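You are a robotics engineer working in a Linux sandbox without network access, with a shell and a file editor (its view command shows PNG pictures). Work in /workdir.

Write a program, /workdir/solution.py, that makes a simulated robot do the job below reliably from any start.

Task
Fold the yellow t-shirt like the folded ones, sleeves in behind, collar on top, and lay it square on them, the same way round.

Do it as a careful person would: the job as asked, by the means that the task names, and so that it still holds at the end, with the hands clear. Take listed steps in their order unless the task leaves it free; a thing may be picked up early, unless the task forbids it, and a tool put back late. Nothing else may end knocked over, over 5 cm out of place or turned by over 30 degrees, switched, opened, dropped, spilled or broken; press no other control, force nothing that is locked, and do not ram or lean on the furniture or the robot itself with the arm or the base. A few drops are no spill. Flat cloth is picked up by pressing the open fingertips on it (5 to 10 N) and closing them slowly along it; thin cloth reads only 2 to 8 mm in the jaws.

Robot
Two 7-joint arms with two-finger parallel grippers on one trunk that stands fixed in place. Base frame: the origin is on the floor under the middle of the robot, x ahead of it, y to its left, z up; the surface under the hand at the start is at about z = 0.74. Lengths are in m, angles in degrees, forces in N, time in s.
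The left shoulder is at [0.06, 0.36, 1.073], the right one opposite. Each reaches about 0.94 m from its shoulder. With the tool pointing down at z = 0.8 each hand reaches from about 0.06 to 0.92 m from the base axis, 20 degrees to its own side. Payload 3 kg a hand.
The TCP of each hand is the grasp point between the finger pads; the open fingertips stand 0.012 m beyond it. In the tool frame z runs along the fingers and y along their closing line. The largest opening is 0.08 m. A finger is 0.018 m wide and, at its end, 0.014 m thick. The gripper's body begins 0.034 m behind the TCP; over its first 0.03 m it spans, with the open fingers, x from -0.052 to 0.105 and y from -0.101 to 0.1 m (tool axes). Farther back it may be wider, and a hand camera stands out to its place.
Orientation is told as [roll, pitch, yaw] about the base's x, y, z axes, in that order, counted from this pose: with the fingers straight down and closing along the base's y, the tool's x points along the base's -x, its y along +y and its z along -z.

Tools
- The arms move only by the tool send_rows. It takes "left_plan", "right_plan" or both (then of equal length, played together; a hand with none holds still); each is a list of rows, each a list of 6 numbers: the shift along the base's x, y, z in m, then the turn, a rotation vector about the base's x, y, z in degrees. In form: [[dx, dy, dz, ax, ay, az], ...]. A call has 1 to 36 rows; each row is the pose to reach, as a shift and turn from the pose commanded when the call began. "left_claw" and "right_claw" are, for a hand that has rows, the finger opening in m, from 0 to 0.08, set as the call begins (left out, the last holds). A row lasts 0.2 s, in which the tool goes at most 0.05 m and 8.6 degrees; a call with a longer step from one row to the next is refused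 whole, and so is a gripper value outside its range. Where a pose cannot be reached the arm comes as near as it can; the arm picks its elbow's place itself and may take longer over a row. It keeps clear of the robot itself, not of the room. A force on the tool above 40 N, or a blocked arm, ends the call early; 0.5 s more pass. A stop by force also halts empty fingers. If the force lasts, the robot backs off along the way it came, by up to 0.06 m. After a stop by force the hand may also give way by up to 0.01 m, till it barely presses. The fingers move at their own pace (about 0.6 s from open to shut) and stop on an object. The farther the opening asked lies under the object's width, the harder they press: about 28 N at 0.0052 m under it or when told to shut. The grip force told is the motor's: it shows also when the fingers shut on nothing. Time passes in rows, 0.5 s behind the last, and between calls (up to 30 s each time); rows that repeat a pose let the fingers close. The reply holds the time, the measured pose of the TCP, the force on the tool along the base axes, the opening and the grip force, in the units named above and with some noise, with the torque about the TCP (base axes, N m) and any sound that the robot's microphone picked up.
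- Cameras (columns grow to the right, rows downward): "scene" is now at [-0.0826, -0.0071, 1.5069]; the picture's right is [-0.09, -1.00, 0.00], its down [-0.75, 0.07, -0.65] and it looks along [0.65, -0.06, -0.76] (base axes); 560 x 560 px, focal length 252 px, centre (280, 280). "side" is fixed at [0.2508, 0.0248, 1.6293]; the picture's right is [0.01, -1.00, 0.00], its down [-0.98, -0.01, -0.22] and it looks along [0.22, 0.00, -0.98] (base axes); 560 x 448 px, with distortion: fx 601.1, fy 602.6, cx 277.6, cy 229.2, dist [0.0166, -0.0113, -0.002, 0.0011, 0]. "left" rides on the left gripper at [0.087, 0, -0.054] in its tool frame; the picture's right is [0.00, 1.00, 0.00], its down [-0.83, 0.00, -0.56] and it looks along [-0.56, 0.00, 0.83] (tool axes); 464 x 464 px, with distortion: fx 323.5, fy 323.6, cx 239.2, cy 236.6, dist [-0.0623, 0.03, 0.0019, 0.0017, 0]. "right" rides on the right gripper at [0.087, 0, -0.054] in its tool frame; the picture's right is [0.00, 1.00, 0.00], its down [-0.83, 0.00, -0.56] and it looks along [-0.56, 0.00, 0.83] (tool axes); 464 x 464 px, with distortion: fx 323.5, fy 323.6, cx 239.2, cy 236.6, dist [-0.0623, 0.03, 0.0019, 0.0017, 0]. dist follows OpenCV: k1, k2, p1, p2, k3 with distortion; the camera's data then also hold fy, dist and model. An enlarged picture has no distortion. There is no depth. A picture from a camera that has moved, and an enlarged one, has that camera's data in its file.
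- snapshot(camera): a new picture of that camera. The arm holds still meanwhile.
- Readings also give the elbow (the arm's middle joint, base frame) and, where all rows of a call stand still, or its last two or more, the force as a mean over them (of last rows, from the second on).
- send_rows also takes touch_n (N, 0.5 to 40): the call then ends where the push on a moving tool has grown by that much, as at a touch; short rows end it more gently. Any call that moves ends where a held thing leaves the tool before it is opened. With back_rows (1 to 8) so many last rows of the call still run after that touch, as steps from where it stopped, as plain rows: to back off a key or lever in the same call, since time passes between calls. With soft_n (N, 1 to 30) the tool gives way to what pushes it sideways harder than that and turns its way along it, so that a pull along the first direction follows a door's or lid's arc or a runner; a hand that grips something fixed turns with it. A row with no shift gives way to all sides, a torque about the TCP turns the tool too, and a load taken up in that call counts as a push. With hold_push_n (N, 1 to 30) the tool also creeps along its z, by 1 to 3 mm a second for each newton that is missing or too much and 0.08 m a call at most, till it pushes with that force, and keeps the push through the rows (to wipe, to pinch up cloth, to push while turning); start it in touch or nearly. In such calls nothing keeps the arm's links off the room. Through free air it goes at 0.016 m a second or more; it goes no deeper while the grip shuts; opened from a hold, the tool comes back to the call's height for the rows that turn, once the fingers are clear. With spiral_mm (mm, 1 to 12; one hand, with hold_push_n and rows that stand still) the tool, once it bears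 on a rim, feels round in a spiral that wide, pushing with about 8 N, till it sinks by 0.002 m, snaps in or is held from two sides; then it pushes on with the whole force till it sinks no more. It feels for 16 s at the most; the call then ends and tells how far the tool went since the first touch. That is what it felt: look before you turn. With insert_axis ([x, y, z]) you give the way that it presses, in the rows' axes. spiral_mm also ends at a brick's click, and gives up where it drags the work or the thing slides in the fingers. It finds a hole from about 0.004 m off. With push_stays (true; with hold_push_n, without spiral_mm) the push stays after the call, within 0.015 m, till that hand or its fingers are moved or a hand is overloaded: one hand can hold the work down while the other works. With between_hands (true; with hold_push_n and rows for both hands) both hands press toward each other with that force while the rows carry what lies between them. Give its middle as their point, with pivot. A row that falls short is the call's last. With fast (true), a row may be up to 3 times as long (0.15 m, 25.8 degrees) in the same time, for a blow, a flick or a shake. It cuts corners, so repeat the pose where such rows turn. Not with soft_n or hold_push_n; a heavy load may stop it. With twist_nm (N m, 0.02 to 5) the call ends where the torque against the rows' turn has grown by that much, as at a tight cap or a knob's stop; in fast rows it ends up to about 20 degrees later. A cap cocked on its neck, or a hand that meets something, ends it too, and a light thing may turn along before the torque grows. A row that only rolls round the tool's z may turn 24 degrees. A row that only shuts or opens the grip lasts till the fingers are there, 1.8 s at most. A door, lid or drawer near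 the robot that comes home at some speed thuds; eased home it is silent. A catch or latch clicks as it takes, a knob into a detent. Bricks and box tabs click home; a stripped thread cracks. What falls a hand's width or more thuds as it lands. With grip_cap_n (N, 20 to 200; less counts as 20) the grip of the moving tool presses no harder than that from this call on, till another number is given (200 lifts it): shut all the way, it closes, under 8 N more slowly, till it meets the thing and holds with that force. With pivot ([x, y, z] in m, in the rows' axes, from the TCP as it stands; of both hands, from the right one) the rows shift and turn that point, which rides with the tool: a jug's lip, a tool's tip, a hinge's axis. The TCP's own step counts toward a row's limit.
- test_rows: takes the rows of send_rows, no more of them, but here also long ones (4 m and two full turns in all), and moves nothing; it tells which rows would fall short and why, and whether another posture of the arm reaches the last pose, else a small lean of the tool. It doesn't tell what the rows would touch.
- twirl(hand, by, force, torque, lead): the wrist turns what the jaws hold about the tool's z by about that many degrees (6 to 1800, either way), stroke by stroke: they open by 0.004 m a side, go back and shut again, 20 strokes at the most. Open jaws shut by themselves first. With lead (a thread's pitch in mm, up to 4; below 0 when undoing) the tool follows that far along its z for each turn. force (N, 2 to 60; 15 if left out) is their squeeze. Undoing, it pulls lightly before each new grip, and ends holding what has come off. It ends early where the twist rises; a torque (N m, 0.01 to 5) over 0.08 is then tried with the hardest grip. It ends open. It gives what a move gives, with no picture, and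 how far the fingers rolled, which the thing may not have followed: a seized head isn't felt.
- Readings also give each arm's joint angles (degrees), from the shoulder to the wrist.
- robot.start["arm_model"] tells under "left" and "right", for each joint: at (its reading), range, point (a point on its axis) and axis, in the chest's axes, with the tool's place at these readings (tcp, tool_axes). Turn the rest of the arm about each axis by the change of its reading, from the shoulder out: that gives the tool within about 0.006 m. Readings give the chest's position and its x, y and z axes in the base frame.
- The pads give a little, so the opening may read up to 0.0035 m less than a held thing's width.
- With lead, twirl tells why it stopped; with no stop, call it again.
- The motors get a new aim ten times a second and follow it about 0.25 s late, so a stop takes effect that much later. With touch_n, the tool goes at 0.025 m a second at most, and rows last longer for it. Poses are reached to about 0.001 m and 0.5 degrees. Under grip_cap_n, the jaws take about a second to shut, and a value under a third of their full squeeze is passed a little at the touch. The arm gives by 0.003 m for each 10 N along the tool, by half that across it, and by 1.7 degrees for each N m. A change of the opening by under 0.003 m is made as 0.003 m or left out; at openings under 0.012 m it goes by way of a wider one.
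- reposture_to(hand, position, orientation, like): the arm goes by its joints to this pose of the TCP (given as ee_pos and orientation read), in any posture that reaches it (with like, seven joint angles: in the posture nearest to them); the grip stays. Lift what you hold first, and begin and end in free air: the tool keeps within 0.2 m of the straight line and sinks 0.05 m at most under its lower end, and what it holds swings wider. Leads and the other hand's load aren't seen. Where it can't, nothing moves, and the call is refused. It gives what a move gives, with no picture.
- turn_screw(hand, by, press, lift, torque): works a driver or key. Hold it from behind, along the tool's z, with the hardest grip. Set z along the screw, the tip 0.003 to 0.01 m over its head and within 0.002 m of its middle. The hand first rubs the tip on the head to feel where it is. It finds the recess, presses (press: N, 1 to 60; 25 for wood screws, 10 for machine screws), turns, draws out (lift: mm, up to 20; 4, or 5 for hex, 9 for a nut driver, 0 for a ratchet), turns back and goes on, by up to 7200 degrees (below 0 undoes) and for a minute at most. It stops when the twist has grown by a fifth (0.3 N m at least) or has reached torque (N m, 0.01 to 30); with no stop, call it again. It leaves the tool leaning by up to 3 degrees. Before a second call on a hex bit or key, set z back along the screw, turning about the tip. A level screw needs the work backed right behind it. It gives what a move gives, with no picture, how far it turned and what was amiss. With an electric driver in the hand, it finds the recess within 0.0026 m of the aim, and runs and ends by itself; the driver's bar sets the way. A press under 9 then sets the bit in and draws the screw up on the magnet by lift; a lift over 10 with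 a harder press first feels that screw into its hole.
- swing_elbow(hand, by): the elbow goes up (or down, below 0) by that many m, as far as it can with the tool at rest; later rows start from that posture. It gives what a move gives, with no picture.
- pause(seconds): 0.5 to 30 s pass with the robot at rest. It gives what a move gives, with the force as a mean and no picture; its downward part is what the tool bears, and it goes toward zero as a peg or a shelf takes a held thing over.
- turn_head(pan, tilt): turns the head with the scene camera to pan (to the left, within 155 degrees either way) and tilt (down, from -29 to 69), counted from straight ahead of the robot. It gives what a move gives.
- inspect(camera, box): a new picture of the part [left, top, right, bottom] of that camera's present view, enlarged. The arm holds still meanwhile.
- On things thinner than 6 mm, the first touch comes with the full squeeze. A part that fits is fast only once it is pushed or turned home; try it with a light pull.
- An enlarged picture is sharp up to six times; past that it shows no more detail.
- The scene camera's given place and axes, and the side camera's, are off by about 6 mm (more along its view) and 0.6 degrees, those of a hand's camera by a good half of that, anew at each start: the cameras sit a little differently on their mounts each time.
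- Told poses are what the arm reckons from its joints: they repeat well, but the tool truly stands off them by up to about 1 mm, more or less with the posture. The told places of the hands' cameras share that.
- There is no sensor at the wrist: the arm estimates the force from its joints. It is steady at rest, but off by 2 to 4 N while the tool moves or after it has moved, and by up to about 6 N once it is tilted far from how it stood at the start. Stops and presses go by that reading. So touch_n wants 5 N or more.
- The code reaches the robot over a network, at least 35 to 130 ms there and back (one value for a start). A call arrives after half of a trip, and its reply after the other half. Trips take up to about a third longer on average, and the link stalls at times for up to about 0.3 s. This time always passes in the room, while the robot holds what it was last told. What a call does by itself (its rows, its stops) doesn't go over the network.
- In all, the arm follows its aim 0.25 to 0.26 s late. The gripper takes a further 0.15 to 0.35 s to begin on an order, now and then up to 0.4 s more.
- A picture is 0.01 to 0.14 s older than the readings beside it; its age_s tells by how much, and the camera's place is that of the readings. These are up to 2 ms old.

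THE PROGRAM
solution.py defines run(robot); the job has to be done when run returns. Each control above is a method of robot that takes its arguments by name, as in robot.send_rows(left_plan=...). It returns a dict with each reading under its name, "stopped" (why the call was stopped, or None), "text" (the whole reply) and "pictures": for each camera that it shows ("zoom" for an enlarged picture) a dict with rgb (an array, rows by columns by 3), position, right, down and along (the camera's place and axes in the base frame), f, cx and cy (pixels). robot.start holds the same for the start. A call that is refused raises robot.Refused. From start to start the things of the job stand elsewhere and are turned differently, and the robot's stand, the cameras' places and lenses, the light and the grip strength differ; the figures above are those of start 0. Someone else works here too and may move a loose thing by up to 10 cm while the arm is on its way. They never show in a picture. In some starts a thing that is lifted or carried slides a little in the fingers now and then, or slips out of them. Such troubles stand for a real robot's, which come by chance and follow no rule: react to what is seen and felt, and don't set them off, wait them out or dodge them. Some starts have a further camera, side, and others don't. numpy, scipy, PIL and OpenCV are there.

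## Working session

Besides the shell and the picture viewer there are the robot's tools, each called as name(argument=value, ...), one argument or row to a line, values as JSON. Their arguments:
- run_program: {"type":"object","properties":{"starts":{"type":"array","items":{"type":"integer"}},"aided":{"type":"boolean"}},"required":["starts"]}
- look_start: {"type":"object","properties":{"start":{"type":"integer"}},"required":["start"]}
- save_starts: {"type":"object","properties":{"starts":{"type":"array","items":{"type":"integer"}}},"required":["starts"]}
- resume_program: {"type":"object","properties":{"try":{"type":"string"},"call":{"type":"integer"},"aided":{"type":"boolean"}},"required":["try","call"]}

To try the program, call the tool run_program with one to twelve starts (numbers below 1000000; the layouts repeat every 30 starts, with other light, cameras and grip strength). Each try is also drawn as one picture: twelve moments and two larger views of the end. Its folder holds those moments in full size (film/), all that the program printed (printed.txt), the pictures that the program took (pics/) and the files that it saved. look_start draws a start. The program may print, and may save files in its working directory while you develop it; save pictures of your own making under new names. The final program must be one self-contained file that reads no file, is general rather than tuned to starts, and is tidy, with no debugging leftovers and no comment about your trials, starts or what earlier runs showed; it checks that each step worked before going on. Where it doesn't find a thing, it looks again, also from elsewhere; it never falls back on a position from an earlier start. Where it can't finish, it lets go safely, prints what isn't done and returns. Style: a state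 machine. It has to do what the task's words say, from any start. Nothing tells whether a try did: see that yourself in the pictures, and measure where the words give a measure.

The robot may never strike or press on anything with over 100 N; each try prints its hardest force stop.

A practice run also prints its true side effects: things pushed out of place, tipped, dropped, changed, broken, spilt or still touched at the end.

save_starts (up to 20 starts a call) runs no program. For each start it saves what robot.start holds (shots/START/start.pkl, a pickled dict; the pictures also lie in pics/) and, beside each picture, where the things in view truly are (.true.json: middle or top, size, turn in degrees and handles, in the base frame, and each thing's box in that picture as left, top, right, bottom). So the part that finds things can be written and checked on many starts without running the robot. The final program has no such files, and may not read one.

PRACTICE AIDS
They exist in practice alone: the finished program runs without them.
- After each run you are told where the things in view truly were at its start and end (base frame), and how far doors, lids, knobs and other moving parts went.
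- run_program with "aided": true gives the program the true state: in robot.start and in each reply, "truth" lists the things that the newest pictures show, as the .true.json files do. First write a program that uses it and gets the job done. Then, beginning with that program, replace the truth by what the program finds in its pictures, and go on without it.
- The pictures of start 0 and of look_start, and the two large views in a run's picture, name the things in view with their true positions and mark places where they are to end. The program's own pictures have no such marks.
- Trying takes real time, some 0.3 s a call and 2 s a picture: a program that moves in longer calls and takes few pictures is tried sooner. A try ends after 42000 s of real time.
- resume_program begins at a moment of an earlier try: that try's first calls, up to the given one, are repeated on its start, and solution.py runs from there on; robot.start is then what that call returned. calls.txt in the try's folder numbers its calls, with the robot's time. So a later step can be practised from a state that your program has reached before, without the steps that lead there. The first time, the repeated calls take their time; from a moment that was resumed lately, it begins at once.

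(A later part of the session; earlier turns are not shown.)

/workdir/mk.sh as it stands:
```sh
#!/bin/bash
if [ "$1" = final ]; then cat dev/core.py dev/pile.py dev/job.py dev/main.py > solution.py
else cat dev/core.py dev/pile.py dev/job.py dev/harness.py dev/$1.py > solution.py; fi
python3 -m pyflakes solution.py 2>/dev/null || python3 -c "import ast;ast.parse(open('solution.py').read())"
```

```bash
cd /workdir && sed -n 420,545p dev/job.py && cat dev/pile.py && cat dev/harness.py dev/e11.py dev/rv.sh dev/r5.py dev/sum.sh
```

```text
    def fold_half(self):
        """Both hands turn the collar end over the hem, by the shoulders."""
        frame, length, z = self.shirt.frame, self.shirt.length, TABLE + 2 * CLOTH
        outline = self.from_above(area_and_middle(self.outline)[1], 0.44, frame.angle - 90, z)[1]
        self.rig.park()
        points = frame.local(outline)
        hem, top = (np.mean([edge(points, 1, side, u, u + 0.06) for side in (1, -1)]) for u in (0.03, length - 0.12))
        frame = frame.moved((0, hem), bearing([length - 0.15, top - hem]))
        frame = frame.moved((edge(frame.local(outline), 0, -1, -0.07, 0.07), 0))
        points = frame.local(outline)
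        length = points[:, 0].max()
        pinches = {}
        for hand, side in SIDE.items():
            v = edge(points, 1, side, length - 0.08, length - 0.04) - side * 0.009
            pinches[hand] = Pinch(frame.world((edge(points, 0, 1, v - 0.007, v + 0.007), v)), frame.angle,
                                  frame.angle - side * 90, SHOULDER_BITE, -0.003)
        if np.linalg.norm(pinches["left"].at - pinches["right"].at) < 0.135:
            raise Trouble("the shirt is too narrow for both hands")
        if self.out_of_reach(pinches):
            return self.pull_nearer
        shift = self.hands.aim(pinches, outline, z)
        hinge = self.hinge = Frame(frame.world(((length - 0.012 - OVERHANG) / 2, 0)) + shift, frame.angle)
        self.hands.pinch(pinches, z)
        self.checkpoint, self.collar = self.check_half, wrap(frame.angle + 180)
        self.hands.turn_over(pinches, hinge, {hand: pinch.arc(hinge, 0.014, 0.028, spread=12, tilt=15)
                                              for hand, pinch in pinches.items()}, 0.024, 0.055, lean=20)
        return self.check_half

    def check_half(self):
        self.outline = next(self.outlines())
        if self.shirt.locate(self.outline, self.folds) > 0.88:
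            self.checkpoint = self.check_side
            return self.check_side
        if np.ptp(self.hinge.local(self.outline)[:, 0]) > 0.63 * self.shirt.length:
            if self.hinge.local(self.outline)[:, 0].max() > 0.05 and self.visits["tuck"] < MOST_VISITS:
                return self.tuck
            raise Trouble("the shirt was not folded in half")
        return self.find_packet

    # -- laying on the pile

    def find_packet(self):
        self.checkpoint, self.undone = self.find_packet, "the folded shirt is not on the pile"
        self.see_packet(area_and_middle(hull(next(self.outlines())))[1])
        return self.smooth if self.on_pile(self.packet.frame.origin) else self.confirm_pile

    def confirm_pile(self):
        """Measure the pile anew, and note how the head camera shows it."""
        self.survey_pile()
        self.rig.park()
        self.pile_view = self.rig.head_zoom(self.pile.outline), self.pile.frame
        return self.pick_up

    def pick_up(self):
        """The right hand takes all layers at the middle of the fold and lifts till the shirt hangs."""
        rig, packet = self.rig, self.packet
        z = self.surface(packet.frame.origin) + (0.026 if self.on_pile(packet.frame.origin) else 0.014)
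        pinch = Pinch(packet.frame.world((-packet.length / 2, 0)), packet.frame.angle + 180,
                      wrap(packet.frame.angle - 90), CARRY_BITE, -0.004)
        rig.park()
        self.hands.aim({"right": pinch}, packet.outline, z, folded=True)
        self.hands.pinch({"right": pinch}, z, THICK)
        hang = packet.length - CARRY_BITE + 0.014
        start, way = rig.place("right")[:2], heading(packet.frame.angle) * hang
        lift = [pose(start + 0.4 * way, z + 0.7 * hang, pinch.yaw),
                pose(start + 0.6 * way, self.pile_z + TIP + hang + 0.08, pinch.yaw)]
        if not rig.follow({"right": lift}, stride=0.03) or not rig.holds("right"):
            raise Trouble("the folded shirt was not lifted")
        return self.carry

    def carry(self):
        """Over to the pile, and after it if it has been moved meanwhile."""
        rig, packet = self.rig, self.packet
        if not self.hands.carry(self.pile.frame, packet.length):
            self.collar = wrap(rig.now["right_orientation"][2] + 90)
            if rig.holds("right") and self.hands.carry(packet.frame, packet.length):
                self.hands.lay(packet.frame, packet.length, self.surface(packet.frame.origin))
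                self.collar = packet.frame.angle
            raise Trouble("the folded shirt was not carried to the pile")
        self.collar = self.pile.frame.angle
        now = track(*self.pile_view, rig.head_zoom(self.pile.outline), self.pile_z)
        if np.linalg.norm(now.origin - self.pile.frame.origin) > 0.01 or abs(wrap(now.angle - self.collar)) > 5:
            self.pile.frame = now
            return self.carry
        return self.lay_down

    def lay_down(self):
        self.hands.lay(self.pile.frame, self.packet.length, self.pile_z)
        self.see_packet(self.pile.frame.origin)
        return self.smooth

    def widen(self):
        """If the shirt's collar half is narrower than the pile, draw out the side that falls shorter."""
        pile, frame = self.pile, self.packet.frame
        edges = {side: edge(frame.local(self.packet.outline), 1, side, 0.02, 0.08) for side in (1, -1)}
        short = {side: pile.width / 2 - side * pile.frame.local(frame.world((0.05, v)))[1] for side, v in edges.items()}
        side = max(short, key=short.get)
        if short[side] > 0.01 and sum(short.values()) > 0.005:
            self.hands.draw_out(frame.moved((0.045, edges[side] - side * 0.018), side * 90),
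                                min(short[side] + 0.005, 0.035), self.pile_z)
            self.see_packet(frame.origin)

    def smooth(self):
        """Take the pleats out of the laid shirt, and lay it once more if it came down amiss."""
        self.widen()
        self.hands.spread(self.packet, self.pile_z)
        self.see_packet(self.packet.frame.origin)
        self.widen()
        amiss = self.packet.off(self.pile) > TOLERANCE + 0.005
        return self.pick_up if amiss and self.visits["lay_down"] < 3 else self.flatten

    def flatten(self):
        self.hands.pat(self.packet, self.pile_z)
        return self.check_pile

    def check_pile(self):
        picture = self.see_packet(self.packet.frame.origin)
        packet, pile = self.packet, self.pile
        if np.abs(packet.size() - pile.size()).max() > TOLERANCE or packet.sticks_out() > STICKING_OUT:
            self.undone = "the shirt is not folded as neatly as those on the pile"
        elif packet.off(pile) > TOLERANCE or packet.leaves_bare(picture, self.pile_z):
            self.undone = "the folded shirt does not lie square on the pile"
        else:
            self.undone = None


# ---------------------------------------------------------------- folded shirts

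def pale_mask(rgb, seen):
    """Where things are paler than the wood, as the top shirt of the pile is."""
    share = blue_share(rgb)
    wooden = seen & (yellowness(rgb) > 0.05) & ~yellow_mask(rgb, seen)
    if wooden.sum() < 50:
        return np.zeros_like(seen)
    wood = np.median(share[wooden])
    pale = seen & (share > wood + 0.035)
    if pale.sum() < 50:
        return pale
    return ndimage.binary_opening(seen & (share > (wood + np.percentile(share[pale], 35)) / 2), iterations=2)


def pale_patches(picture, z, step=0.002):
    """Outlines of the pale patches on the table, each with whether it is wholly in view."""
    grid = Grid(Frame(), (0.2, 0.95), WORK_Y, step)
    rgb, seen = top_view(picture, grid, z)
    seen[[0, -1]] = seen[:, [0, -1]] = False
    labels, count = ndimage.label(ndimage.binary_closing(pale_mask(rgb, seen), iterations=2))
    sizes = np.bincount(labels.ravel()) * step ** 2
    patches = [ndimage.binary_fill_holes(labels == label) for label in np.argsort(-sizes)
               if label and 0.008 < sizes[label] < 0.09]
    return [(grid.outline(patch), not (ndimage.binary_dilation(patch, iterations=3) & ~seen).any())
            for patch in patches]


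class Folded:
    """A folded shirt: its outline, its size and a frame at its middle.

    Its collar is at the end that lies nearest to a given direction, else at the one with the neck's notch.
    """

    def __init__(self, outline, about=None):
        self.outline, rim = outline, hull(outline)
        middle = area_and_middle(rim)[1]
        ends = wrap(cv2.minAreaRect(rim.astype(np.float32))[2] + np.arange(4) * 90.0)
        angle = max(ends, key=lambda end: self.notch(Frame(middle, end)) if about is None else -abs(wrap(end - about)))
        for _ in range(2):
            points = Frame(middle, angle).local(rim)
            near, far = ([edge(points, 1, side, low, low + 0.03) for side in (1, -1)] for low in (-0.075, 0.035))
            left, right = (edge(points, 0, -1, low, low + 0.03) for low in (0.025, -0.055))
            angle += (2 * bearing([0.11, np.mean(far) - np.mean(near)]) + bearing([0.08, right - left])) / 3
        points = Frame(middle, angle).local(rim)
        back, front = (edge(points, 0, end, -0.04, 0.04) for end in (-1, 1))
        right, left = (edge(points, 1, side, -0.07, 0.07) for side in (-1, 1))
        self.frame = Frame(middle, angle).moved(((back + front) / 2, (left + right) / 2))
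        self.length, self.width = front - back, left - right
        self.fill = area_and_middle(rim)[0] / (self.length * self.width)

    def notch(self, frame):
        """How deep the outline is cut in at the middle of the end that a frame points to."""
        return (edge(frame.local(hull(self.outline)), 0, 1, -0.02, 0.02)
                - edge(frame.local(self.outline), 0, 1, -0.02, 0.02))

    def size(self):
        return np.array([self.length, self.width])

    def sticks_out(self):
        """How far the outline goes beyond the shirt's rectangle."""
        return (np.abs(self.frame.local(self.outline)) - self.size() / 2).max()

    def off(self, pile):
        """The widest step between this shirt's edges and a pile's."""
        signs = np.array([(1, 1), (1, -1), (-1, 1), (-1, -1)])
        corners = pile.frame.local(self.frame.world(signs * self.size() / 2))
        return np.abs(corners - signs * pile.size() / 2).max()

    def shows_front(self, picture, z, least):
        """Whether the yellow shirt's chest print covers this share of its top, on the half away from the collar."""
        grid = Grid(self.frame, (-0.16, 0.16), (-0.16, 0.16), 0.002)
        rgb, seen = top_view(picture, grid, z)
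        inside = ndimage.binary_erosion(grid.fill(hull(self.outline)), iterations=8) & seen
        printed = inside & (yellowness(rgb) < 0.5 * np.median(yellowness(rgb)[inside]))
        return printed.sum() > least * inside.sum() and self.frame.local(grid.xy[printed])[:, 0].mean() < 0

    def leaves_bare(self, picture, z):
        """Whether a broad strip of the pale shirt below shows beside this one."""
        grid = Grid(self.frame, (-0.16, 0.16), (-0.14, 0.14), 0.002)
        rgb, seen = top_view(picture, grid, z)
        covered = grid.fill(hull(self.outline))
        bare = pale_mask(rgb, seen) & ~covered & (rgb[..., 1] > 0.6 * np.median(rgb[covered, 1]))
        return ndimage.binary_opening(bare, np.ones((12, 12))).any()


def pale_shirts(picture, z, about=None):
    """The pale patches that are wholly in view and shaped like a folded shirt."""
    shirts = []
    for outline, whole in pale_patches(picture, z):
        sides = cv2.minAreaRect(outline.astype(np.float32))[1]
        if whole and min(sides) > 0.15 and area_and_middle(outline)[0] > 0.8 * np.prod(sides):
            shirts.append(Folded(outline, about))
    return shirts


# ======== development harness
import time,traceback
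_LOG=open('log.txt','a')
def say(*a): print(*a,file=_LOG,flush=True)
np.set_printoptions(precision=3,suppress=True)
class Spy:
    def __init__(s,r): s.r=r; s.start=r.start; s.Refused=r.Refused; s.t0=time.time(); s.n=0; s.known={}; s.note(r.start)
    def note(s,L):
        for t in L.get('truth') or []:
            for n in ('yellow','white','red'):
                if n in t['name']: s.known[n]=t
    def __getattr__(s,name):
        f=getattr(s.r,name)
        def call(**k):
            s.n+=1
            try: L=f(**k)
            except s.Refused as e: say(f'#{s.n} REFUSED',name,e); raise
            s.note(L)
            if 'left_ee_pos' in L:
                hs=[h for h in HANDS if h+'_plan' in k or k.get('hand')==h]
                x={a:b for a,b in k.items() if not a.endswith('_plan') and a not in('like','position','orientation','hand')}
                first=L['text'].split('clock:')[0].strip().replace('\n',' / ')
                say(f"#{s.n} {name[:4]} t={L['clock']:.1f} w={time.time()-s.t0:.0f}",*[f"{a[:6]}={b if isinstance(b,str) else round(b,3)}" for a,b in x.items()],*[f"| {h[0]} {np.round(L[h+'_ee_pos'],3).tolist()} {np.round(L[h+'_orientation']).astype(int).tolist()} Fz={L[h+'_wrist_force'][2]} gap={L[h+'_finger_gap']*1000:.1f} g={L[h+'_grip_force']:.0f} E={np.round(L[h+'_elbow'],2).tolist()}".replace(', ',',') for h in hs],('!! '+first+str(L['stopped'])) if first or L['stopped'] else '')
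            elif name=='test_rows': say(f'#{s.n} test',L['text'][:200].replace('\n',' / '))
            else: say(f'#{s.n} {name} {k}')
            return L
        return call
    def thing(s,name):
        return s.known.get(name)
STARTS={0:(0.536,-0.012),1:(0.541,0.019),2:(0.563,-0.078),3:(0.562,-0.081),4:(0.538,-0.033),5:(0.508,-0.012),6:(0.515,-0.051),7:(0.546,-0.055),8:(0.536,-0.117),9:(0.549,0.029),10:(0.543,-0.038),11:(0.549,-0.114),12:(0.566,0.069),13:(0.561,-0.004),14:(0.489,-0.097),15:(0.531,-0.028),16:(0.528,-0.042),17:(0.532,-0.066),18:(0.562,0.027),19:(0.568,-0.042),20:(0.492,-0.006),21:(0.563,0.103),22:(0.539,0.004),23:(0.567,-0.033),24:(0.584,0.066),25:(0.57,0.039),26:(0.556,-0.01),27:(0.574,-0.011),28:(0.546,0.044),29:(0.54,-0.05)}
def which(spy):
    c=np.array(spy.thing('yellow')['centre'][:2]); return min(STARTS,key=lambda k:np.linalg.norm(c-STARTS[k]))
def tell(spy,tag,frame):
    t=spy.thing('yellow')
    if t: say('TRUTH',tag,'mid',frame.local(t['centre'][:2]),frame.local(np.array(t['own_corners']+[t['neck']])[:,:2]).round(3).tolist(),'top',t['top_z'],'open',t['lies_open'])
def traced(owner,name,after=None):
    f=getattr(owner,name) if not isinstance(owner,dict) else owner[name]
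    def g(*a,**k):
        r=f(*a,**k)
        if after: after(r,*a,**k)
        return r
    g.__name__=name
    if isinstance(owner,dict): owner[name]=g
    else: setattr(owner,name,g)
def folded(f,ref): return f'd={ref.local(f.frame.origin)} a={wrap(f.frame.angle-ref.angle):.1f} {f.length:.3f}x{f.width:.3f} fill {f.fill:.2f}'
def instrument(spy):
    traced(globals(),'shift_between',lambda r,*a:say('closeup',r[0],round(r[1],3)))
    traced(Hands,'pinch',lambda r,s,p,*a,**k:say('PINCH',[round(s.rig.gap(h)*1000,1) for h in p]))
    traced(Hands,'draw_out',lambda r,s,f,d,z:say('DRAW',round(f.angle),round(d,3)))
    traced(Shirt,'locate',lambda r,s,o,f:say('FIT',list(f),round(r,3)))
    def pile(r,j,*a):
        w=spy.thing('white'); p=j.pile
        say('PILE',r,p and folded(p,Frame(w['centre'][:2],w['yaw']+90) if w else Frame()),j.pile_z,p and np.array([p.notch(p.frame.moved(turn=t)) for t in (0,90,180,270)]))
    traced(Job,'measure_pile',pile)
    traced(Rig,'follow',lambda r,g,p,*a,**k:r or say('SHORT',{h:np.round(p[h][-1][0]-g.place(h),3).tolist() for h in p}))
    traced(globals(),'track',lambda r,b,f,*a:say('HEAD',r and (f.local(r.origin),round(wrap(r.angle-f.angle),1))))
    traced(Job,'out_of_reach',lambda r,j,p:say('REACH',round(j.too_far,3)))
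    traced(Job,'check_side',lambda r,j:say('BEYOND',j.hinge and round(j.hinge.local(j.outline)[:,0].max(),3)))
    traced(Job,'check_half',lambda r,j:say('HALF',round(j.hinge.local(j.outline)[:,0].max(),3),round(np.ptp(j.hinge.local(j.outline)[:,0])/j.shirt.length,2)))
    def packet(r,j,xy):
        p=j.packet; on=j.on_pile(p.frame.origin); t=spy.thing('yellow')
        say('LAID' if on else 'PACKET',folded(p,j.pile.frame if on else p.frame),f'out {p.sticks_out():.3f}',f'off {p.off(j.pile):.3f} bare {int(p.leaves_bare(r,j.pile_z))}' if on else '',t and f"top {t['top_z']}"); tell(spy,'on' if on else 'packet',j.pile.frame if on else p.frame)
    traced(Job,'see_packet',packet)
    def guard(name):
        f=getattr(Job,name)
        def g(j):
            say('STATE',name)
            try: return f(j)
            except Trouble as e: say('TROUBLE',name,e); raise
            except Exception: say(traceback.format_exc()); raise
        g.__name__=name; setattr(Job,name,g)
    for n in 'recover pull_nearer find_pile find_shirt fold_side check_side tuck fold_half check_half find_packet confirm_pile pick_up carry lay_down smooth flatten check_pile'.split(): guard(n)
def side_views(j):
    f=j.pile.frame; j.rig.travel('right',pose(f.origin+[0,0.27],0.90,-90,25,-90)); j.rig.hand_picture('right')
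def run(robot):
    spy=Spy(robot)
    try:
        instrument(spy); experiment(spy)
    except Exception as e:
        say(traceback.format_exc()); print('EXC',repr(e)[:80])
def experiment(spy):
    Job(spy).run()
#!/bin/bash
# rv.sh TEMPLATE "dict(...)"
python3 - "$1" "$2" <<'P'
import sys
open('/workdir/dev/_r.py','w').write(open(f'/workdir/dev/{sys.argv[1]}.py').read().replace('@V@',sys.argv[2]))
P
cd /workdir && ./mk.sh _r
def experiment(spy):
    V=dict(pile=((0.526,-0.574),-25.8),z=0.7727,length=0.228,over=0.06,path=((0.045,0.015),),eye=((0.74,-0.16),-100)); V.update(@V@); say(V)
    global RUN_UP; RUN_UP=V['over']
    j=Job(spy); rig=j.rig; rig.upright={'left':[11.8,-2.5,5.0,135.9,0.1,46.6,16.7],'right':[11.3,0.9,4.5,126.0,-0.1,53.1,15.8]}
    f=Frame(*V['pile']); j.pile=Folded(hull(f.world(np.array([(1,1),(1,-1),(-1,-1),(-1,1)])*[0.111,0.091])),f.angle); z=j.pile_z=V['z']; j.collar=f.angle; length=V['length']
    j.hands.carry(f,length); say('GAP',rig.gap('right'))
    rig.travel('left',pose(V['eye'][0],0.93,V['eye'][1],38,V['eye'][1])); n=[0]
    def shot():
        p=rig.hand_picture('left'); c,r=project(p,np.append(f.world((0.07,0)),0.87)); n[0]+=1
        cv2.imwrite(f'side{n[0]}.png',spy.inspect(camera='left',box=[int(max(0,c-115)),int(max(0,r-115)),int(c+115),int(r+115)])['pictures']['zoom']['rgb'][...,::-1])
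    shot(); hang,low,yaw=length-CARRY_BITE,z+TIP+0.03,f.angle-90; grip=CARRY_BITE-GATHERED-length/2
    P=[(length/2+u,z+TIP+hang+h) for u,h in V['path']]; a,b=np.array(P[-1]),np.array((grip+0.024,low))
    P+=[a+(b-a)*q for q in (0.25,0.55)]+[b,(grip,low)]
    for i,(u,h) in enumerate(P):
        last=roomy_pose(f.world((u,0)),h,yaw); rig.follow({'right':[last]},stride=0.02)
        if i!=len(P)-2: shot()
    j.hands.release({'right':(last,f.angle+180)},0.024); rig.travel('left',pose(PARK['left'][:2],1.03))
    try: j.see_packet(f.origin); print(folded(j.packet,f))
    except Trouble as e: print(e)
#!/bin/bash
# sum.sh RUN : one line a start
for d in $(ls -d runs/$1_start* | sort -t t -k3 -n); do f=$d/log.txt
echo "${d##*start}: $(grep -h '^[0-9]* {' $f | cut -d' ' -f2- | tr -d "' " | sed 's/CARRY_//g;s/LAY_//g;s/PAT_//g') P$(grep -h ^PINCH $f | cut -c7- | tr -d ' \n') $(grep -h ^PACKET $f | sed 's/.*a=[^ ]* //;s/fill //;s/out [^ ]* *//' | tr '\n' ' ') $(grep -h ^LAID $f | cut -c6- | sed 's/fill //;s/^/=> /;s/bare 0//' | tr '\n' ' ') $(grep -c "!!" $f | sed "s/^0$//;s/.$/&stop/") $(grep -c ^SHORT $f | sed "s/^0$//;s/.$/&short/") $(grep -h -E '^(TROUBLE|Trace)' $f | tr '\n' ';')" | sed 's/0\.\([0-9][0-9][0-9]\)/\1/g;s/  */ /g'; done
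```

```bash
cd /workdir && cat dev/e13.py dev/geo.py dev/var13.py dev/sv.py dev/shots.py; ls; ls runs 2>/dev/null | tail -20
```

```text
def arc2(p,hinge,slack,landing,spread,tilt,ramp,pre):
    reach,along=hinge.local(p.anchor()); lead=hinge.local(p.pose(0)[0][:2])-[slack+reach,along]; poses=[]
    for part in np.arange(0,15)/14:
        cos,sin=np.cos(np.pi*part),np.sin(np.pi*part)
        xy=hinge.world([slack+reach*cos,along]+lead*max(0.0,1-2*part))
        place,turn=pose(xy,TABLE+0.02+TIP+0.002+0.7*reach*sin+landing*part,p.yaw,pre+(spread-pre)*min(1.0,ramp*part),p.yaw)
        poses.append((place,leaning(tilt*part**2,hinge.angle)*turn))
    return poses
def experiment(spy):
    V=VAR[which(spy)]; say('VAR',V); rig=Rig(spy); H=Hands(rig)
    for k in V.get('geos',(12,24,20,11,28,21,8,14)):
        l,r,a=GEO[k]; P={h:Pinch(np.array(x)+0.014*heading(a),a,a-SIDE[h]*90,SHOULDER_BITE,-0.003) for h,x in zip(HANDS,(l,r))}
        hinge=Frame((P['left'].at+P['right'].at)/2-0.2135*heading(a),a)
        A={h:arc2(p,hinge,0.014,0.028,V['spread'],V['tilt'],V['ramp'],V['pre']) for h,p in P.items()}
        for h in A:
            place,turn=A[h][-1]; way=a+180
            A[h]+=[(place+[*heading(way)*far,up],leaning(V['lean']*q,way)*turn) for far,up,q in ((0.007,0,0.5),(0.014,0,1),(0.035,0,1),(0.055,0,1),(0.067,0.025,1),(0.067,0.06,1))]
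        rig.park(); rig.follow({h:[(A[h][0][0]+[0,0,0.05],A[h][0][1])] for h in A},claws={h:0.03 for h in A})
        T=[]
        for i in range(len(A['left'])):
            ok=rig.follow({h:[A[h][i]] for h in A}); n=rig.now
            T.append((n['left_elbow'][1],n['right_elbow'][1],ok)); say('Q',k,i,n['left_joint angles'],n['right_joint angles'])
        say('L',k,' '.join(f"{100*t[0]:3.0f}"+('' if t[2] else '!') for t in T)); say('R',k,' '.join(f"{-100*t[1]:3.0f}" for t in T))
GEO={0: [[0.73, 0.049], [0.694, -0.136], -10], 1: [[0.716, 0.112], [0.73, -0.059], 5], 2: [[0.741, 0.026], [0.745, -0.167], 1], 3: [[0.726, 0.033], [0.75, -0.132], 8], 4: [[0.714, 0.076], [0.729, -0.105], 6], 5: [[0.7, 0.046], [0.677, -0.124], -8], 6: [[0.682, 0.064], [0.702, -0.126], 6], 7: [[0.717, 0.047], [0.723, -0.134], 2], 8: [[0.705, -0.001], [0.729, -0.18], 8], 9: [[0.713, 0.156], [0.744, -0.024], 12], 10: [[0.741, 0.014], [0.711, -0.15], -11], 11: [[0.738, -0.038], [0.734, -0.205], -4], 12: [[0.759, 0.137], [0.732, -0.047], -9], 13: [[0.744, 0.091], [0.745, -0.087], 2], 14: [[0.675, -0.015], [0.666, -0.191], -2], 15: [[0.713, 0.05], [0.708, -0.124], -2], 16: [[0.694, 0.076], [0.722, -0.093], 10], 17: [[0.705, 0.035], [0.714, -0.137], 5], 18: [[0.752, 0.097], [0.732, -0.082], -5], 19: [[0.754, 0.064], [0.767, -0.118], 3], 20: [[0.676, 0.09], [0.685, -0.09], 4], 21: [[0.685, 0.22], [0.717, 0.037], 11], 22: [[0.729, 0.067], [0.706, -0.105], -9], 23: [[0.731, 0.086], [0.766, -0.082], 10], 24: [[0.658, 0.188], [0.713, 0.016], 18], 25: [[0.666, 0.173], [0.733, 0.005], 22], 26: [[0.689, 0.143], [0.749, -0.041], 18], 27: [[0.74, 0.106], [0.761, -0.071], 5], 28: [[0.747, 0.102], [0.713, -0.069], -11], 29: [[0.688, 0.083], [0.734, -0.091], 16]}
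VAR={12:dict(spread=12,tilt=15,ramp=2,pre=0,lean=20),27:dict(spread=20,tilt=15,ramp=4,pre=0,lean=20),5:dict(spread=12,tilt=0,ramp=2,pre=0,lean=0),
0:dict(spread=12,tilt=15,ramp=2,pre=12,lean=20),21:dict(spread=25,tilt=15,ramp=2,pre=10,lean=20),24:dict(spread=18,tilt=0,ramp=4,pre=0,lean=10)}
import sys,glob,cv2,numpy as np
rows=[]
for d in sys.argv[1:]:
    ims=[cv2.resize(cv2.imread(f),(280,280),interpolation=cv2.INTER_AREA) for f in sorted(glob.glob(f'runs/{d}/side*.png'))]
    ims.append(cv2.resize(cv2.imread(sorted(glob.glob(f'runs/{d}/pics/*right.png'))[-1])[10:310,90:390],(280,280))); rows.append(ims)
n=max(map(len,rows)); cv2.imwrite('pics/m.png',np.vstack([np.hstack(r+[r[0]*0]*(n-len(r))) for r in rows]))
"""shots.py RUN cols size tag[:n],... [starts] : the right-hand picture taken just before the n-th log line with this tag"""
import sys,glob,cv2,re,numpy as np
run,cols,size=sys.argv[1],int(sys.argv[2]),int(sys.argv[3]); tags=[(t.split(':')+['0'])[:2] for t in sys.argv[4].split(',')]
S=sys.argv[5:] or sorted((d.split('start')[1] for d in glob.glob(f'runs/{run}_start*')),key=int); ims=[]
for s in S:
    d=f'runs/{run}_start{s}'; L=open(d+'/log.txt').read().split('\n'); fs=sorted(glob.glob(d+'/pics/*right.png'))
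    for tag,n in tags:
        idx=[i for i,l in enumerate(L) if l.startswith(tag)]; im=np.zeros((size*3//4,size,3),'u1')
        if len(idx)>int(n)>=-len(idx):
            k=sum(1 for l in L[:idx[int(n)]] if "snapshot {'camera': 'right'}" in l); snaps=fs[1:]
            if snaps:
                im=cv2.imread(snaps[k-1])[40:280,80:400]; im=cv2.resize(im,(size,size*3//4),interpolation=cv2.INTER_AREA)
                g=min(2.0,max(1,190/np.percentile(im[...,2],97))); im=np.clip(im*g,0,255).astype('u1')
        cv2.putText(im,f's{s} {tag[:4]}{n}',(3,15),0,0.5,(255,255,0),1); ims.append(im)
while len(ims)%cols: ims.append(ims[0]*0)
cv2.imwrite('pics/m.png',np.vstack([np.hstack(ims[i:i+cols]) for i in range(0,len(ims),cols)]))
dev
mk.sh
pics
runs
shots
solution.py
start0
030_start149
031_start150
031_start153
031_start155
031_start156
031_start161
031_start162
031_start164
031_start170
031_start171
031_start174
031_start175
031_start179
032_start0
032_start12
032_start21
032_start24
032_start27
032_start5
033_start170
```

```bash
cd /workdir && dev/rv.sh r5 "dict(over=-0.04,path=((-0.04,0.02),(0.03,0.015)))" && sed -n 95,112p runs/031_start170/log.txt | cut -c1-220; grep -n "#10[0-9] " runs/031_start170/log.txt | cut -c1-220
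```

```text
FIT [1, -1] 0.936
HALF 0.248 0.98
STATE check_side
#64 snapshot {'camera': 'scene'}
#65 inspect {'camera': 'scene', 'box': [195, 175, 349, 329]}
FIT [1] 0.617
FIT [1, -1] 0.932
BEYOND -0.004
STATE fold_half
#66 repo t=107.0 w=985 | r [0.499,-0.078,1.096] [0,23,-85] Fz=0.3 gap=29.5 g=0 E=[0.03,-0.16,1.33] 
#67 snapshot {'camera': 'right'}
#68 repo t=109.9 w=989 | r [0.53,-0.3,1.03] [0,0,0] Fz=0.8 gap=29.5 g=0 E=[0.09,-0.35,1.4] 
REACH -0.11
#69 send t=113.2 w=994 left_c=0.034 right_=0.034 | l [0.674,0.082,0.824] [0,0,-86] Fz=0.3 gap=34.5 g=0 E=[0.31,0.27,1.26] | r [0.681,-0.081,0.824] [0,0,94] Fz=-0.2 gap=33.5 g=0 E=[0.32,-0.29,1.25] 
#70 snapshot {'camera': 'left'}
closeup [0.002 0.009] 0.989
#71 snapshot {'camera': 'right'}
closeup [ 0.004 -0.009] 0.99
153:#100 send t=161.7 w=1389 hold_p=7.0 | r [0.444,-0.013,0.762] [0,0,96] Fz=4.6 gap=70.3 g=0 E=[0.25,-0.24,1.3] 
154:#101 send t=167.5 w=1612 hold_p=7.0 right_=0.0 | r [0.444,-0.012,0.761] [0,0,96] Fz=7.2 gap=7.7 g=12 E=[0.25,-0.24,1.3] 
156:#102 send t=170.2 w=1703 | r [0.341,-0.024,1.035] [0,0,96] Fz=-2.2 gap=7.3 g=10 E=[0.02,-0.34,1.4] 
158:#103 send t=177.4 w=1951 | r [0.682,-0.65,1.035] [0,0,-115] Fz=-1.4 gap=3.7 g=40 E=[0.26,-0.44,1.32] 
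159:#104 inspect {'camera': 'scene', 'box': [344, 177, 457, 290]}
162:#105 send t=182.1 w=2118 | r [0.463,-0.544,0.814] [0,0,-116] Fz=0.4 gap=3.7 g=40 E=[0.21,-0.41,1.36] 
163:#106 send t=183.2 w=2153 right_=0.024 | r [0.463,-0.543,0.814] [0,0,-116] Fz=0.6 gap=23.8 g=0 E=[0.21,-0.41,1.36] 
164:#107 send t=184.6 w=2193 | r [0.452,-0.538,0.839] [0,0,-116] Fz=-1.0 gap=23.8 g=0 E=[0.18,-0.4,1.37] 
165:#108 send t=185.6 w=2216 | r [0.451,-0.538,0.875] [0,0,-116] Fz=-0.8 gap=23.8 g=0 E=[0.15,-0.4,1.39] 
166:#109 repo t=187.4 w=2220 | r [0.5,-0.627,1.067] [0,23,-116] Fz=-1.3 gap=23.8 g=0 E=[0.11,-0.4,1.39] 
```

resume_program(
  try="031_start170",
  call=102,
)

```text
start 170: the program ran to its end; ended at 196 s after 26 calls; force stops 0; side effects: none; picture: runs/034_start170/film.png
truly, at the start (base frame, m): yellow t-shirt middle [0.492, -0.007, 0.742], its own corners (two of the hem, then the upper outer ends) [[0.269, -0.185, 0.742], [0.252, 0.148, 0.742], [0.594, 0.251, 0.743], [0.62, -0.253, 0.743]], the middle of its top edge [0.695, 0.004, 0.742], 100% lying open; folded white t-shirt middle [0.528, -0.578, 0.771], turned -116.0 degrees; folded red t-shirt middle [0.537, -0.574, 0.75], turned -119.0 degrees
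truly, at the end (base frame, m): yellow t-shirt middle [0.538, -0.578, 0.808], its own corners (two of the hem, then the upper outer ends) [[0.55, -0.541, 0.787], [0.537, -0.62, 0.785], [0.612, -0.591, 0.799], [0.664, -0.567, 0.778]], the middle of its top edge [0.589, -0.616, 0.806], 21% lying open; folded white t-shirt middle [0.528, -0.578, 0.771], turned -116.0 degrees; folded red t-shirt middle [0.537, -0.574, 0.75], turned -119.0 degrees; linen basket middle [0.835, -0.67, 0.785], turned -82.0 degrees
d=[0.011 0.009] a=-19.0 0.194x0.190 fill 0.87
```

```bash
cd /workdir && cat runs/034_start170/log.txt | cut -c1-200 | tail -32; python3 dev/sv.py 033_start170 034_start170
```

```text
{'pile': ((0.526, -0.574), -25.8), 'z': 0.7727, 'length': 0.228, 'over': -0.04, 'path': ((-0.04, 0.02), (0.03, 0.015)), 'eye': ((0.74, -0.16), -100)}
#1 send t=174.3 w=104 | r [0.592,-0.607,1.034] [0,0,-116] Fz=-1.1 gap=3.7 g=40 E=[0.18,-0.42,1.37] 
GAP 0.0037
#2 repo t=178.0 w=153 | l [0.74,-0.16,0.93] [0,-38,-100] Fz=2.4 gap=23.5 g=0 E=[0.34,0.2,1.08] 
#3 snapshot {'camera': 'left'}
#4 inspect {'camera': 'left', 'box': [83, 196, 313, 426]}
#5 send t=179.6 w=177 | r [0.593,-0.606,0.963] [0,0,-116] Fz=1.2 gap=3.7 g=40 E=[0.2,-0.43,1.36] 
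#6 snapshot {'camera': 'left'}
#7 inspect {'camera': 'left', 'box': [82, 193, 312, 423]}
#8 send t=181.1 w=205 | r [0.655,-0.637,0.958] [0,0,-116] Fz=-0.2 gap=3.7 g=39 E=[0.25,-0.45,1.32] 
#9 snapshot {'camera': 'left'}
#10 inspect {'camera': 'left', 'box': [82, 193, 312, 423]}
#11 send t=182.4 w=232 | r [0.613,-0.616,0.923] [0,0,-116] Fz=0.6 gap=3.7 g=40 E=[0.23,-0.44,1.34] 
#12 snapshot {'camera': 'left'}
#13 inspect {'camera': 'left', 'box': [83, 193, 313, 423]}
#14 send t=183.9 w=261 | r [0.561,-0.591,0.879] [0,0,-116] Fz=1.0 gap=3.7 g=40 E=[0.22,-0.44,1.35] 
#15 snapshot {'camera': 'left'}
#16 inspect {'camera': 'left', 'box': [83, 193, 313, 423]}
#17 send t=185.8 w=301 | r [0.484,-0.554,0.814] [0,0,-115] Fz=1.0 gap=3.7 g=40 E=[0.21,-0.43,1.35] 
#18 send t=186.8 w=321 | r [0.463,-0.544,0.815] [0,0,-116] Fz=-0.6 gap=3.7 g=40 E=[0.2,-0.43,1.36] 
#19 snapshot {'camera': 'left'}
#20 inspect {'camera': 'left', 'box': [83, 193, 313, 423]}
#21 send t=188.3 w=349 right_=0.024 | r [0.463,-0.544,0.815] [0,0,-116] Fz=-0.6 gap=23.8 g=0 E=[0.2,-0.43,1.36] 
#22 send t=189.7 w=366 | r [0.452,-0.539,0.839] [0,0,-116] Fz=-0.4 gap=23.8 g=0 E=[0.18,-0.41,1.37] 
#23 send t=190.6 w=369 | r [0.452,-0.538,0.875] [0,0,-116] Fz=-1.9 gap=23.8 g=0 E=[0.15,-0.4,1.39] 
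#24 repo t=194.4 w=373 | l [0.53,0.3,1.03] [0,0,0] Fz=1.3 gap=23.5 g=0 E=[0.09,0.36,1.4] 
#25 repo t=196.1 w=376 | r [0.5,-0.627,1.066] [0,23,-116] Fz=1.2 gap=23.8 g=0 E=[0.11,-0.4,1.39] 
#26 snapshot {'camera': 'right'}
LAID d=[0.011 0.009] a=-19.0 0.194x0.190 fill 0.87 out 0.009 off 0.061 bare 1 None
```

View /workdir/pics/m.png

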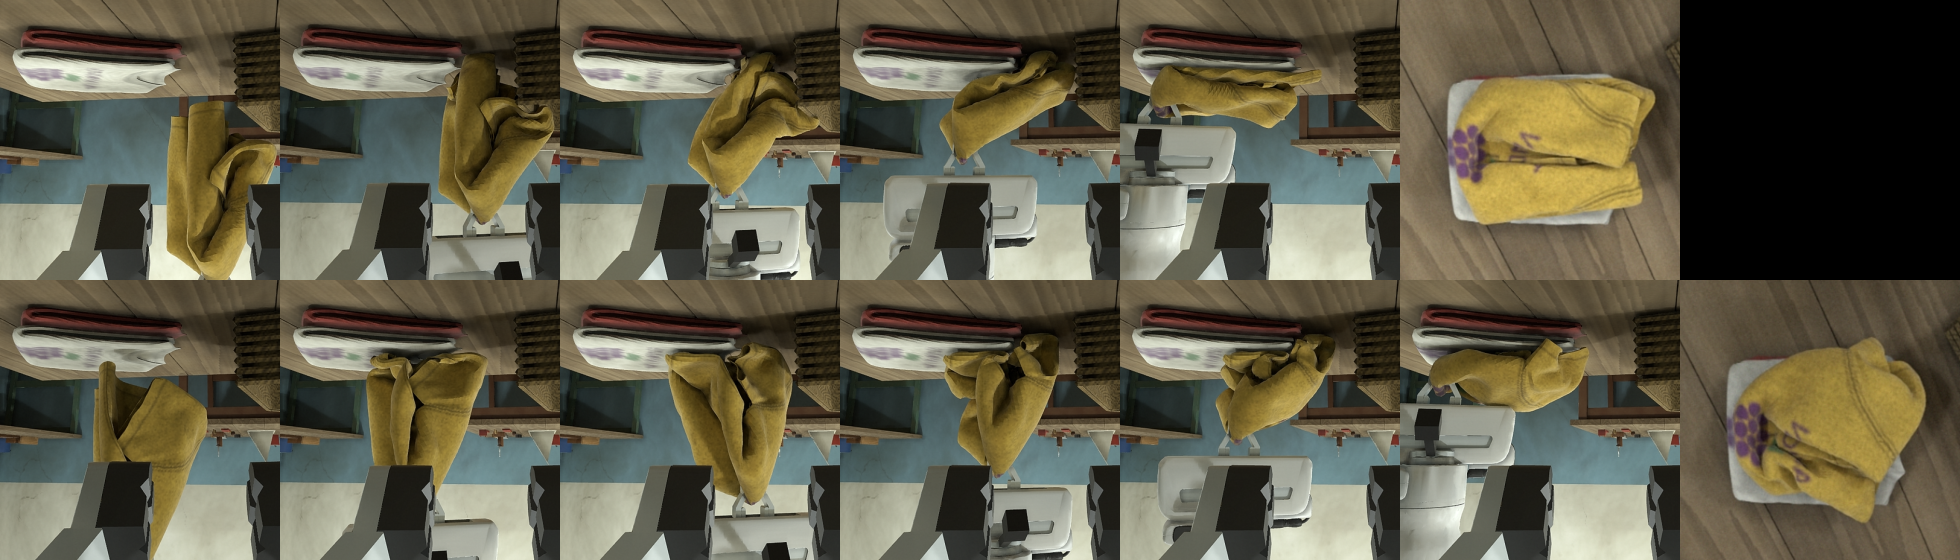

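```bash
cd /workdir && cat > dev/grip.py <<'E'
import sys,glob,re
for d in sorted(sum((glob.glob(f'runs/{r}_start*') for r in sys.argv[1:]),[])):
    try: L=open(d+'/log.txt').read().split('\n')
    except: continue
    on=False; out=[]
    for l in L:
        if l.startswith('STATE pick_up'): on=True; out.append('|')
        if l.startswith('STATE smooth') or l.startswith('STATE recover'): on=False
        if on:
            m=re.search(r't=([\d.]+).*\| r .* gap=([\d.]+) g=(\d+)',l)
            if m and float(m[2])<20: out.append(f'{m[2]}/{m[3]}')
            if l.startswith('LAID'): out.append(re.sub(r'\s+',' ',l[5:].split('fill')[0]))
    print(d[5:],' '.join(out))
E
python3 dev/grip.py 023 027 031 026
```

```text
023_start120 | 8.1/10 8.1/10 7.8/9 7.8/9 7.8/9 d=[0.005 0.006] a=0.6 0.201x0.170 
023_start121 | 7.5/16 7.5/16 7.3/15 6.0/11 6.0/10 d=[0.002 0.006] a=1.6 0.205x0.177 
023_start122 | 8.3/20 8.3/20 8.0/19 7.0/16 7.0/16 d=[-0. 0.] a=-3.2 0.206x0.171 
023_start124 | 8.1/9 8.1/9 8.1/8 4.4/42 4.4/42 d=[ 0.013 -0.004] a=-2.9 0.204x0.171 
023_start126 | 6.6/18 6.6/18 6.6/18 5.4/28 5.3/28 d=[0.004 0.002] a=-1.9 0.207x0.180 
023_start127 | 8.1/22 7.7/20 7.4/19 7.4/19 d=[0.003 0.001] a=-0.5 0.207x0.185 
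023_start129 | 7.8/18 7.8/17 7.8/17 7.2/15 7.2/15 d=[-0.001 -0.002] a=-0.7 0.209x0.178 
023_start130 | 8.7/14 8.7/14 8.5/14 7.8/12 7.8/13 d=[ 0.005 -0.006] a=-2.7 0.209x0.172 
023_start131 | 7.9/14 7.9/15 7.7/14 4.6/31 4.6/31 d=[0.008 0.002] a=1.5 0.207x0.170 
023_start132 | 8.0/12 8.0/12 7.6/11 7.6/11 7.6/11
023_start135 | 8.0/16 8.0/16 8.0/16 7.3/15 7.3/15 d=[-0.004 -0.003] a=-1.2 0.208x0.176 
023_start138 | 7.3/13 7.3/14 6.7/12 6.5/11 6.5/11 d=[0.002 0.004] a=-1.1 0.213x0.188 
026_start132 | 8.7/12 8.0/10 6.1/6 6.1/7 d=[-0.006 -0.001] a=-4.7 0.208x0.172 
026_start60 | 7.2/19 7.2/19 6.6/16 6.3/15 d=[0.006 0.005] a=5.9 0.202x0.182 
026_start61 | 7.3/9 7.0/8 4.3/44 4.3/43 d=[0.002 0. ] a=-0.4 0.214x0.174 
026_start62 | 6.4/42 6.1/42 5.8/42 5.8/43 d=[0.04 0.004] a=14.4 0.206x0.181  | 8.4/6 7.8/4 7.8/4 8.1/5 d=[0.014 0.004] a=-1.7 0.206x0.174 
026_start66 | 8.4/23 8.2/23 6.5/19 6.5/18 d=[-0.006 0.039] a=2.9 0.211x0.175  | 8.8/23 8.2/21 8.2/21 8.2/22 d=[-0.041 -0.041] a=22.3 0.192x0.177  | 4.4/24 4.4/24 4.4/24 4.4/24
026_start67 | 7.7/13 7.4/13 3.5/23 | 7.0/23 7.0/23 6.4/23 6.4/23 6.4/24 d=[0.005 0.002] a=0.5 0.206x0.178 
026_start79 | 6.2/14 5.3/29 5.3/29 5.3/30 d=[0.001 0.003] a=3.7 0.216x0.173 
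026_start80 | 9.2/35 8.8/36 8.2/33 8.2/34 d=[0.023 0.005] a=0.0 0.212x0.159  | 10.9/32 10.5/31 10.5/31 10.5/30
026_start82 | 7.4/33 7.4/34 6.5/32
026_start83 | 8.4/26 8.0/26 5.3/18 5.3/18 d=[0.006 0.003] a=2.1 0.200x0.176 
026_start85 | 9.0/25 8.8/26 8.5/24 8.5/25 d=[ 0.006 -0. ] a=-1.0 0.205x0.173 
026_start88 | 9.2/40 9.2/38 8.9/37 8.9/38 d=[-0.003 0.005] a=-0.7 0.209x0.163 
027_start123 | 7.6/19 7.6/18 6.9/16 6.9/16 d=[ 0.003 -0.002] a=1.1 0.213x0.174 
027_start125 | 6.5/11 6.5/10 4.7/31 4.7/31 d=[ 0.004 -0. ] a=-1.7 0.213x0.172 
027_start128 | 7.3/11 6.6/9 6.2/9 6.2/8 d=[-0.001 -0.002] a=-0.6 0.210x0.168 
027_start134 | 7.4/14 7.0/14 7.0/13 7.0/12 d=[0.009 0.001] a=0.8 0.213x0.174 
027_start137 | 8.5/23 8.3/23 6.3/14 6.2/14 d=[0.005 0.009] a=1.1 0.208x0.172 
027_start140 | 6.6/21 6.6/20 5.9/19 5.9/18 d=[0.01 0.014] a=6.9 0.208x0.170 
027_start141 | 8.0/17 8.0/17 7.3/14 7.3/15 d=[ 0.001 -0.004] a=-0.0 0.201x0.174 
027_start142 | 7.7/26 7.4/25 6.7/23 6.7/22 d=[-0.003 0.003] a=0.8 0.212x0.173 
027_start143 | 5.3/25 5.3/23 4.9/23 4.9/23 d=[0.006 0.001] a=2.9 0.213x0.173 
027_start144 | 6.3/11 6.0/10 4.8/26 4.8/27 d=[-0.001 0.008] a=2.2 0.217x0.174 
027_start146 | 8.1/22 7.8/21 7.5/19 7.5/20 d=[0.004 0. ] a=-4.0 0.200x0.176 
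027_start149 | 9.6/32 9.2/31 6.8/24 6.8/24 d=[-0.006 -0.007] a=-5.8 0.205x0.174 
031_start150 | 7.5/25 7.0/24 6.6/22 6.6/22 d=[0.001 0. ] a=0.1 0.212x0.178 
031_start153 | 6.4/20 6.4/18 4.4/32 4.4/32 d=[ 0.003 -0.003] a=-4.8 0.202x0.167 
031_start155 | 8.4/34 8.4/33 6.2/26 6.2/26 d=[0.003 0.001] a=0.0 0.212x0.183 
031_start156 | 7.8/18 7.8/17 7.6/16 7.6/16 d=[-0.011 -0.002] a=-0.8 0.211x0.187 
031_start161 | 7.2/22 7.0/21 6.2/18 6.2/18 d=[0.002 0.002] a=0.4 0.209x0.173 
031_start162 | 8.7/8 8.3/8 7.5/6 7.5/6 d=[0.012 0.006] a=1.0 0.213x0.175 
031_start164 | 7.3/13 7.0/12 6.6/11 6.6/12 d=[0.002 0. ] a=0.5 0.210x0.174 
031_start170 | 7.7/12 7.3/10 3.7/40 3.7/40 d=[0.021 0.015] a=7.5 0.203x0.168  | 6.7/22 6.5/22 6.5/21 6.5/21
031_start171 | 7.2/13 7.0/12 6.5/11 6.5/11 d=[0.001 0.011] a=5.0 0.210x0.179 
031_start174 | 7.0/19 6.8/19 6.5/17 6.5/17 d=[0.004 0.005] a=0.9 0.210x0.172 
031_start175 | 6.3/15 6.2/14 4.7/44 4.7/44 d=[0.007 0.001] a=3.9 0.215x0.172 
031_start179 | 7.8/11 6.9/9 6.2/6 6.2/7 d=[ 0.001 -0.004] a=-4.4 0.216x0.173 
```

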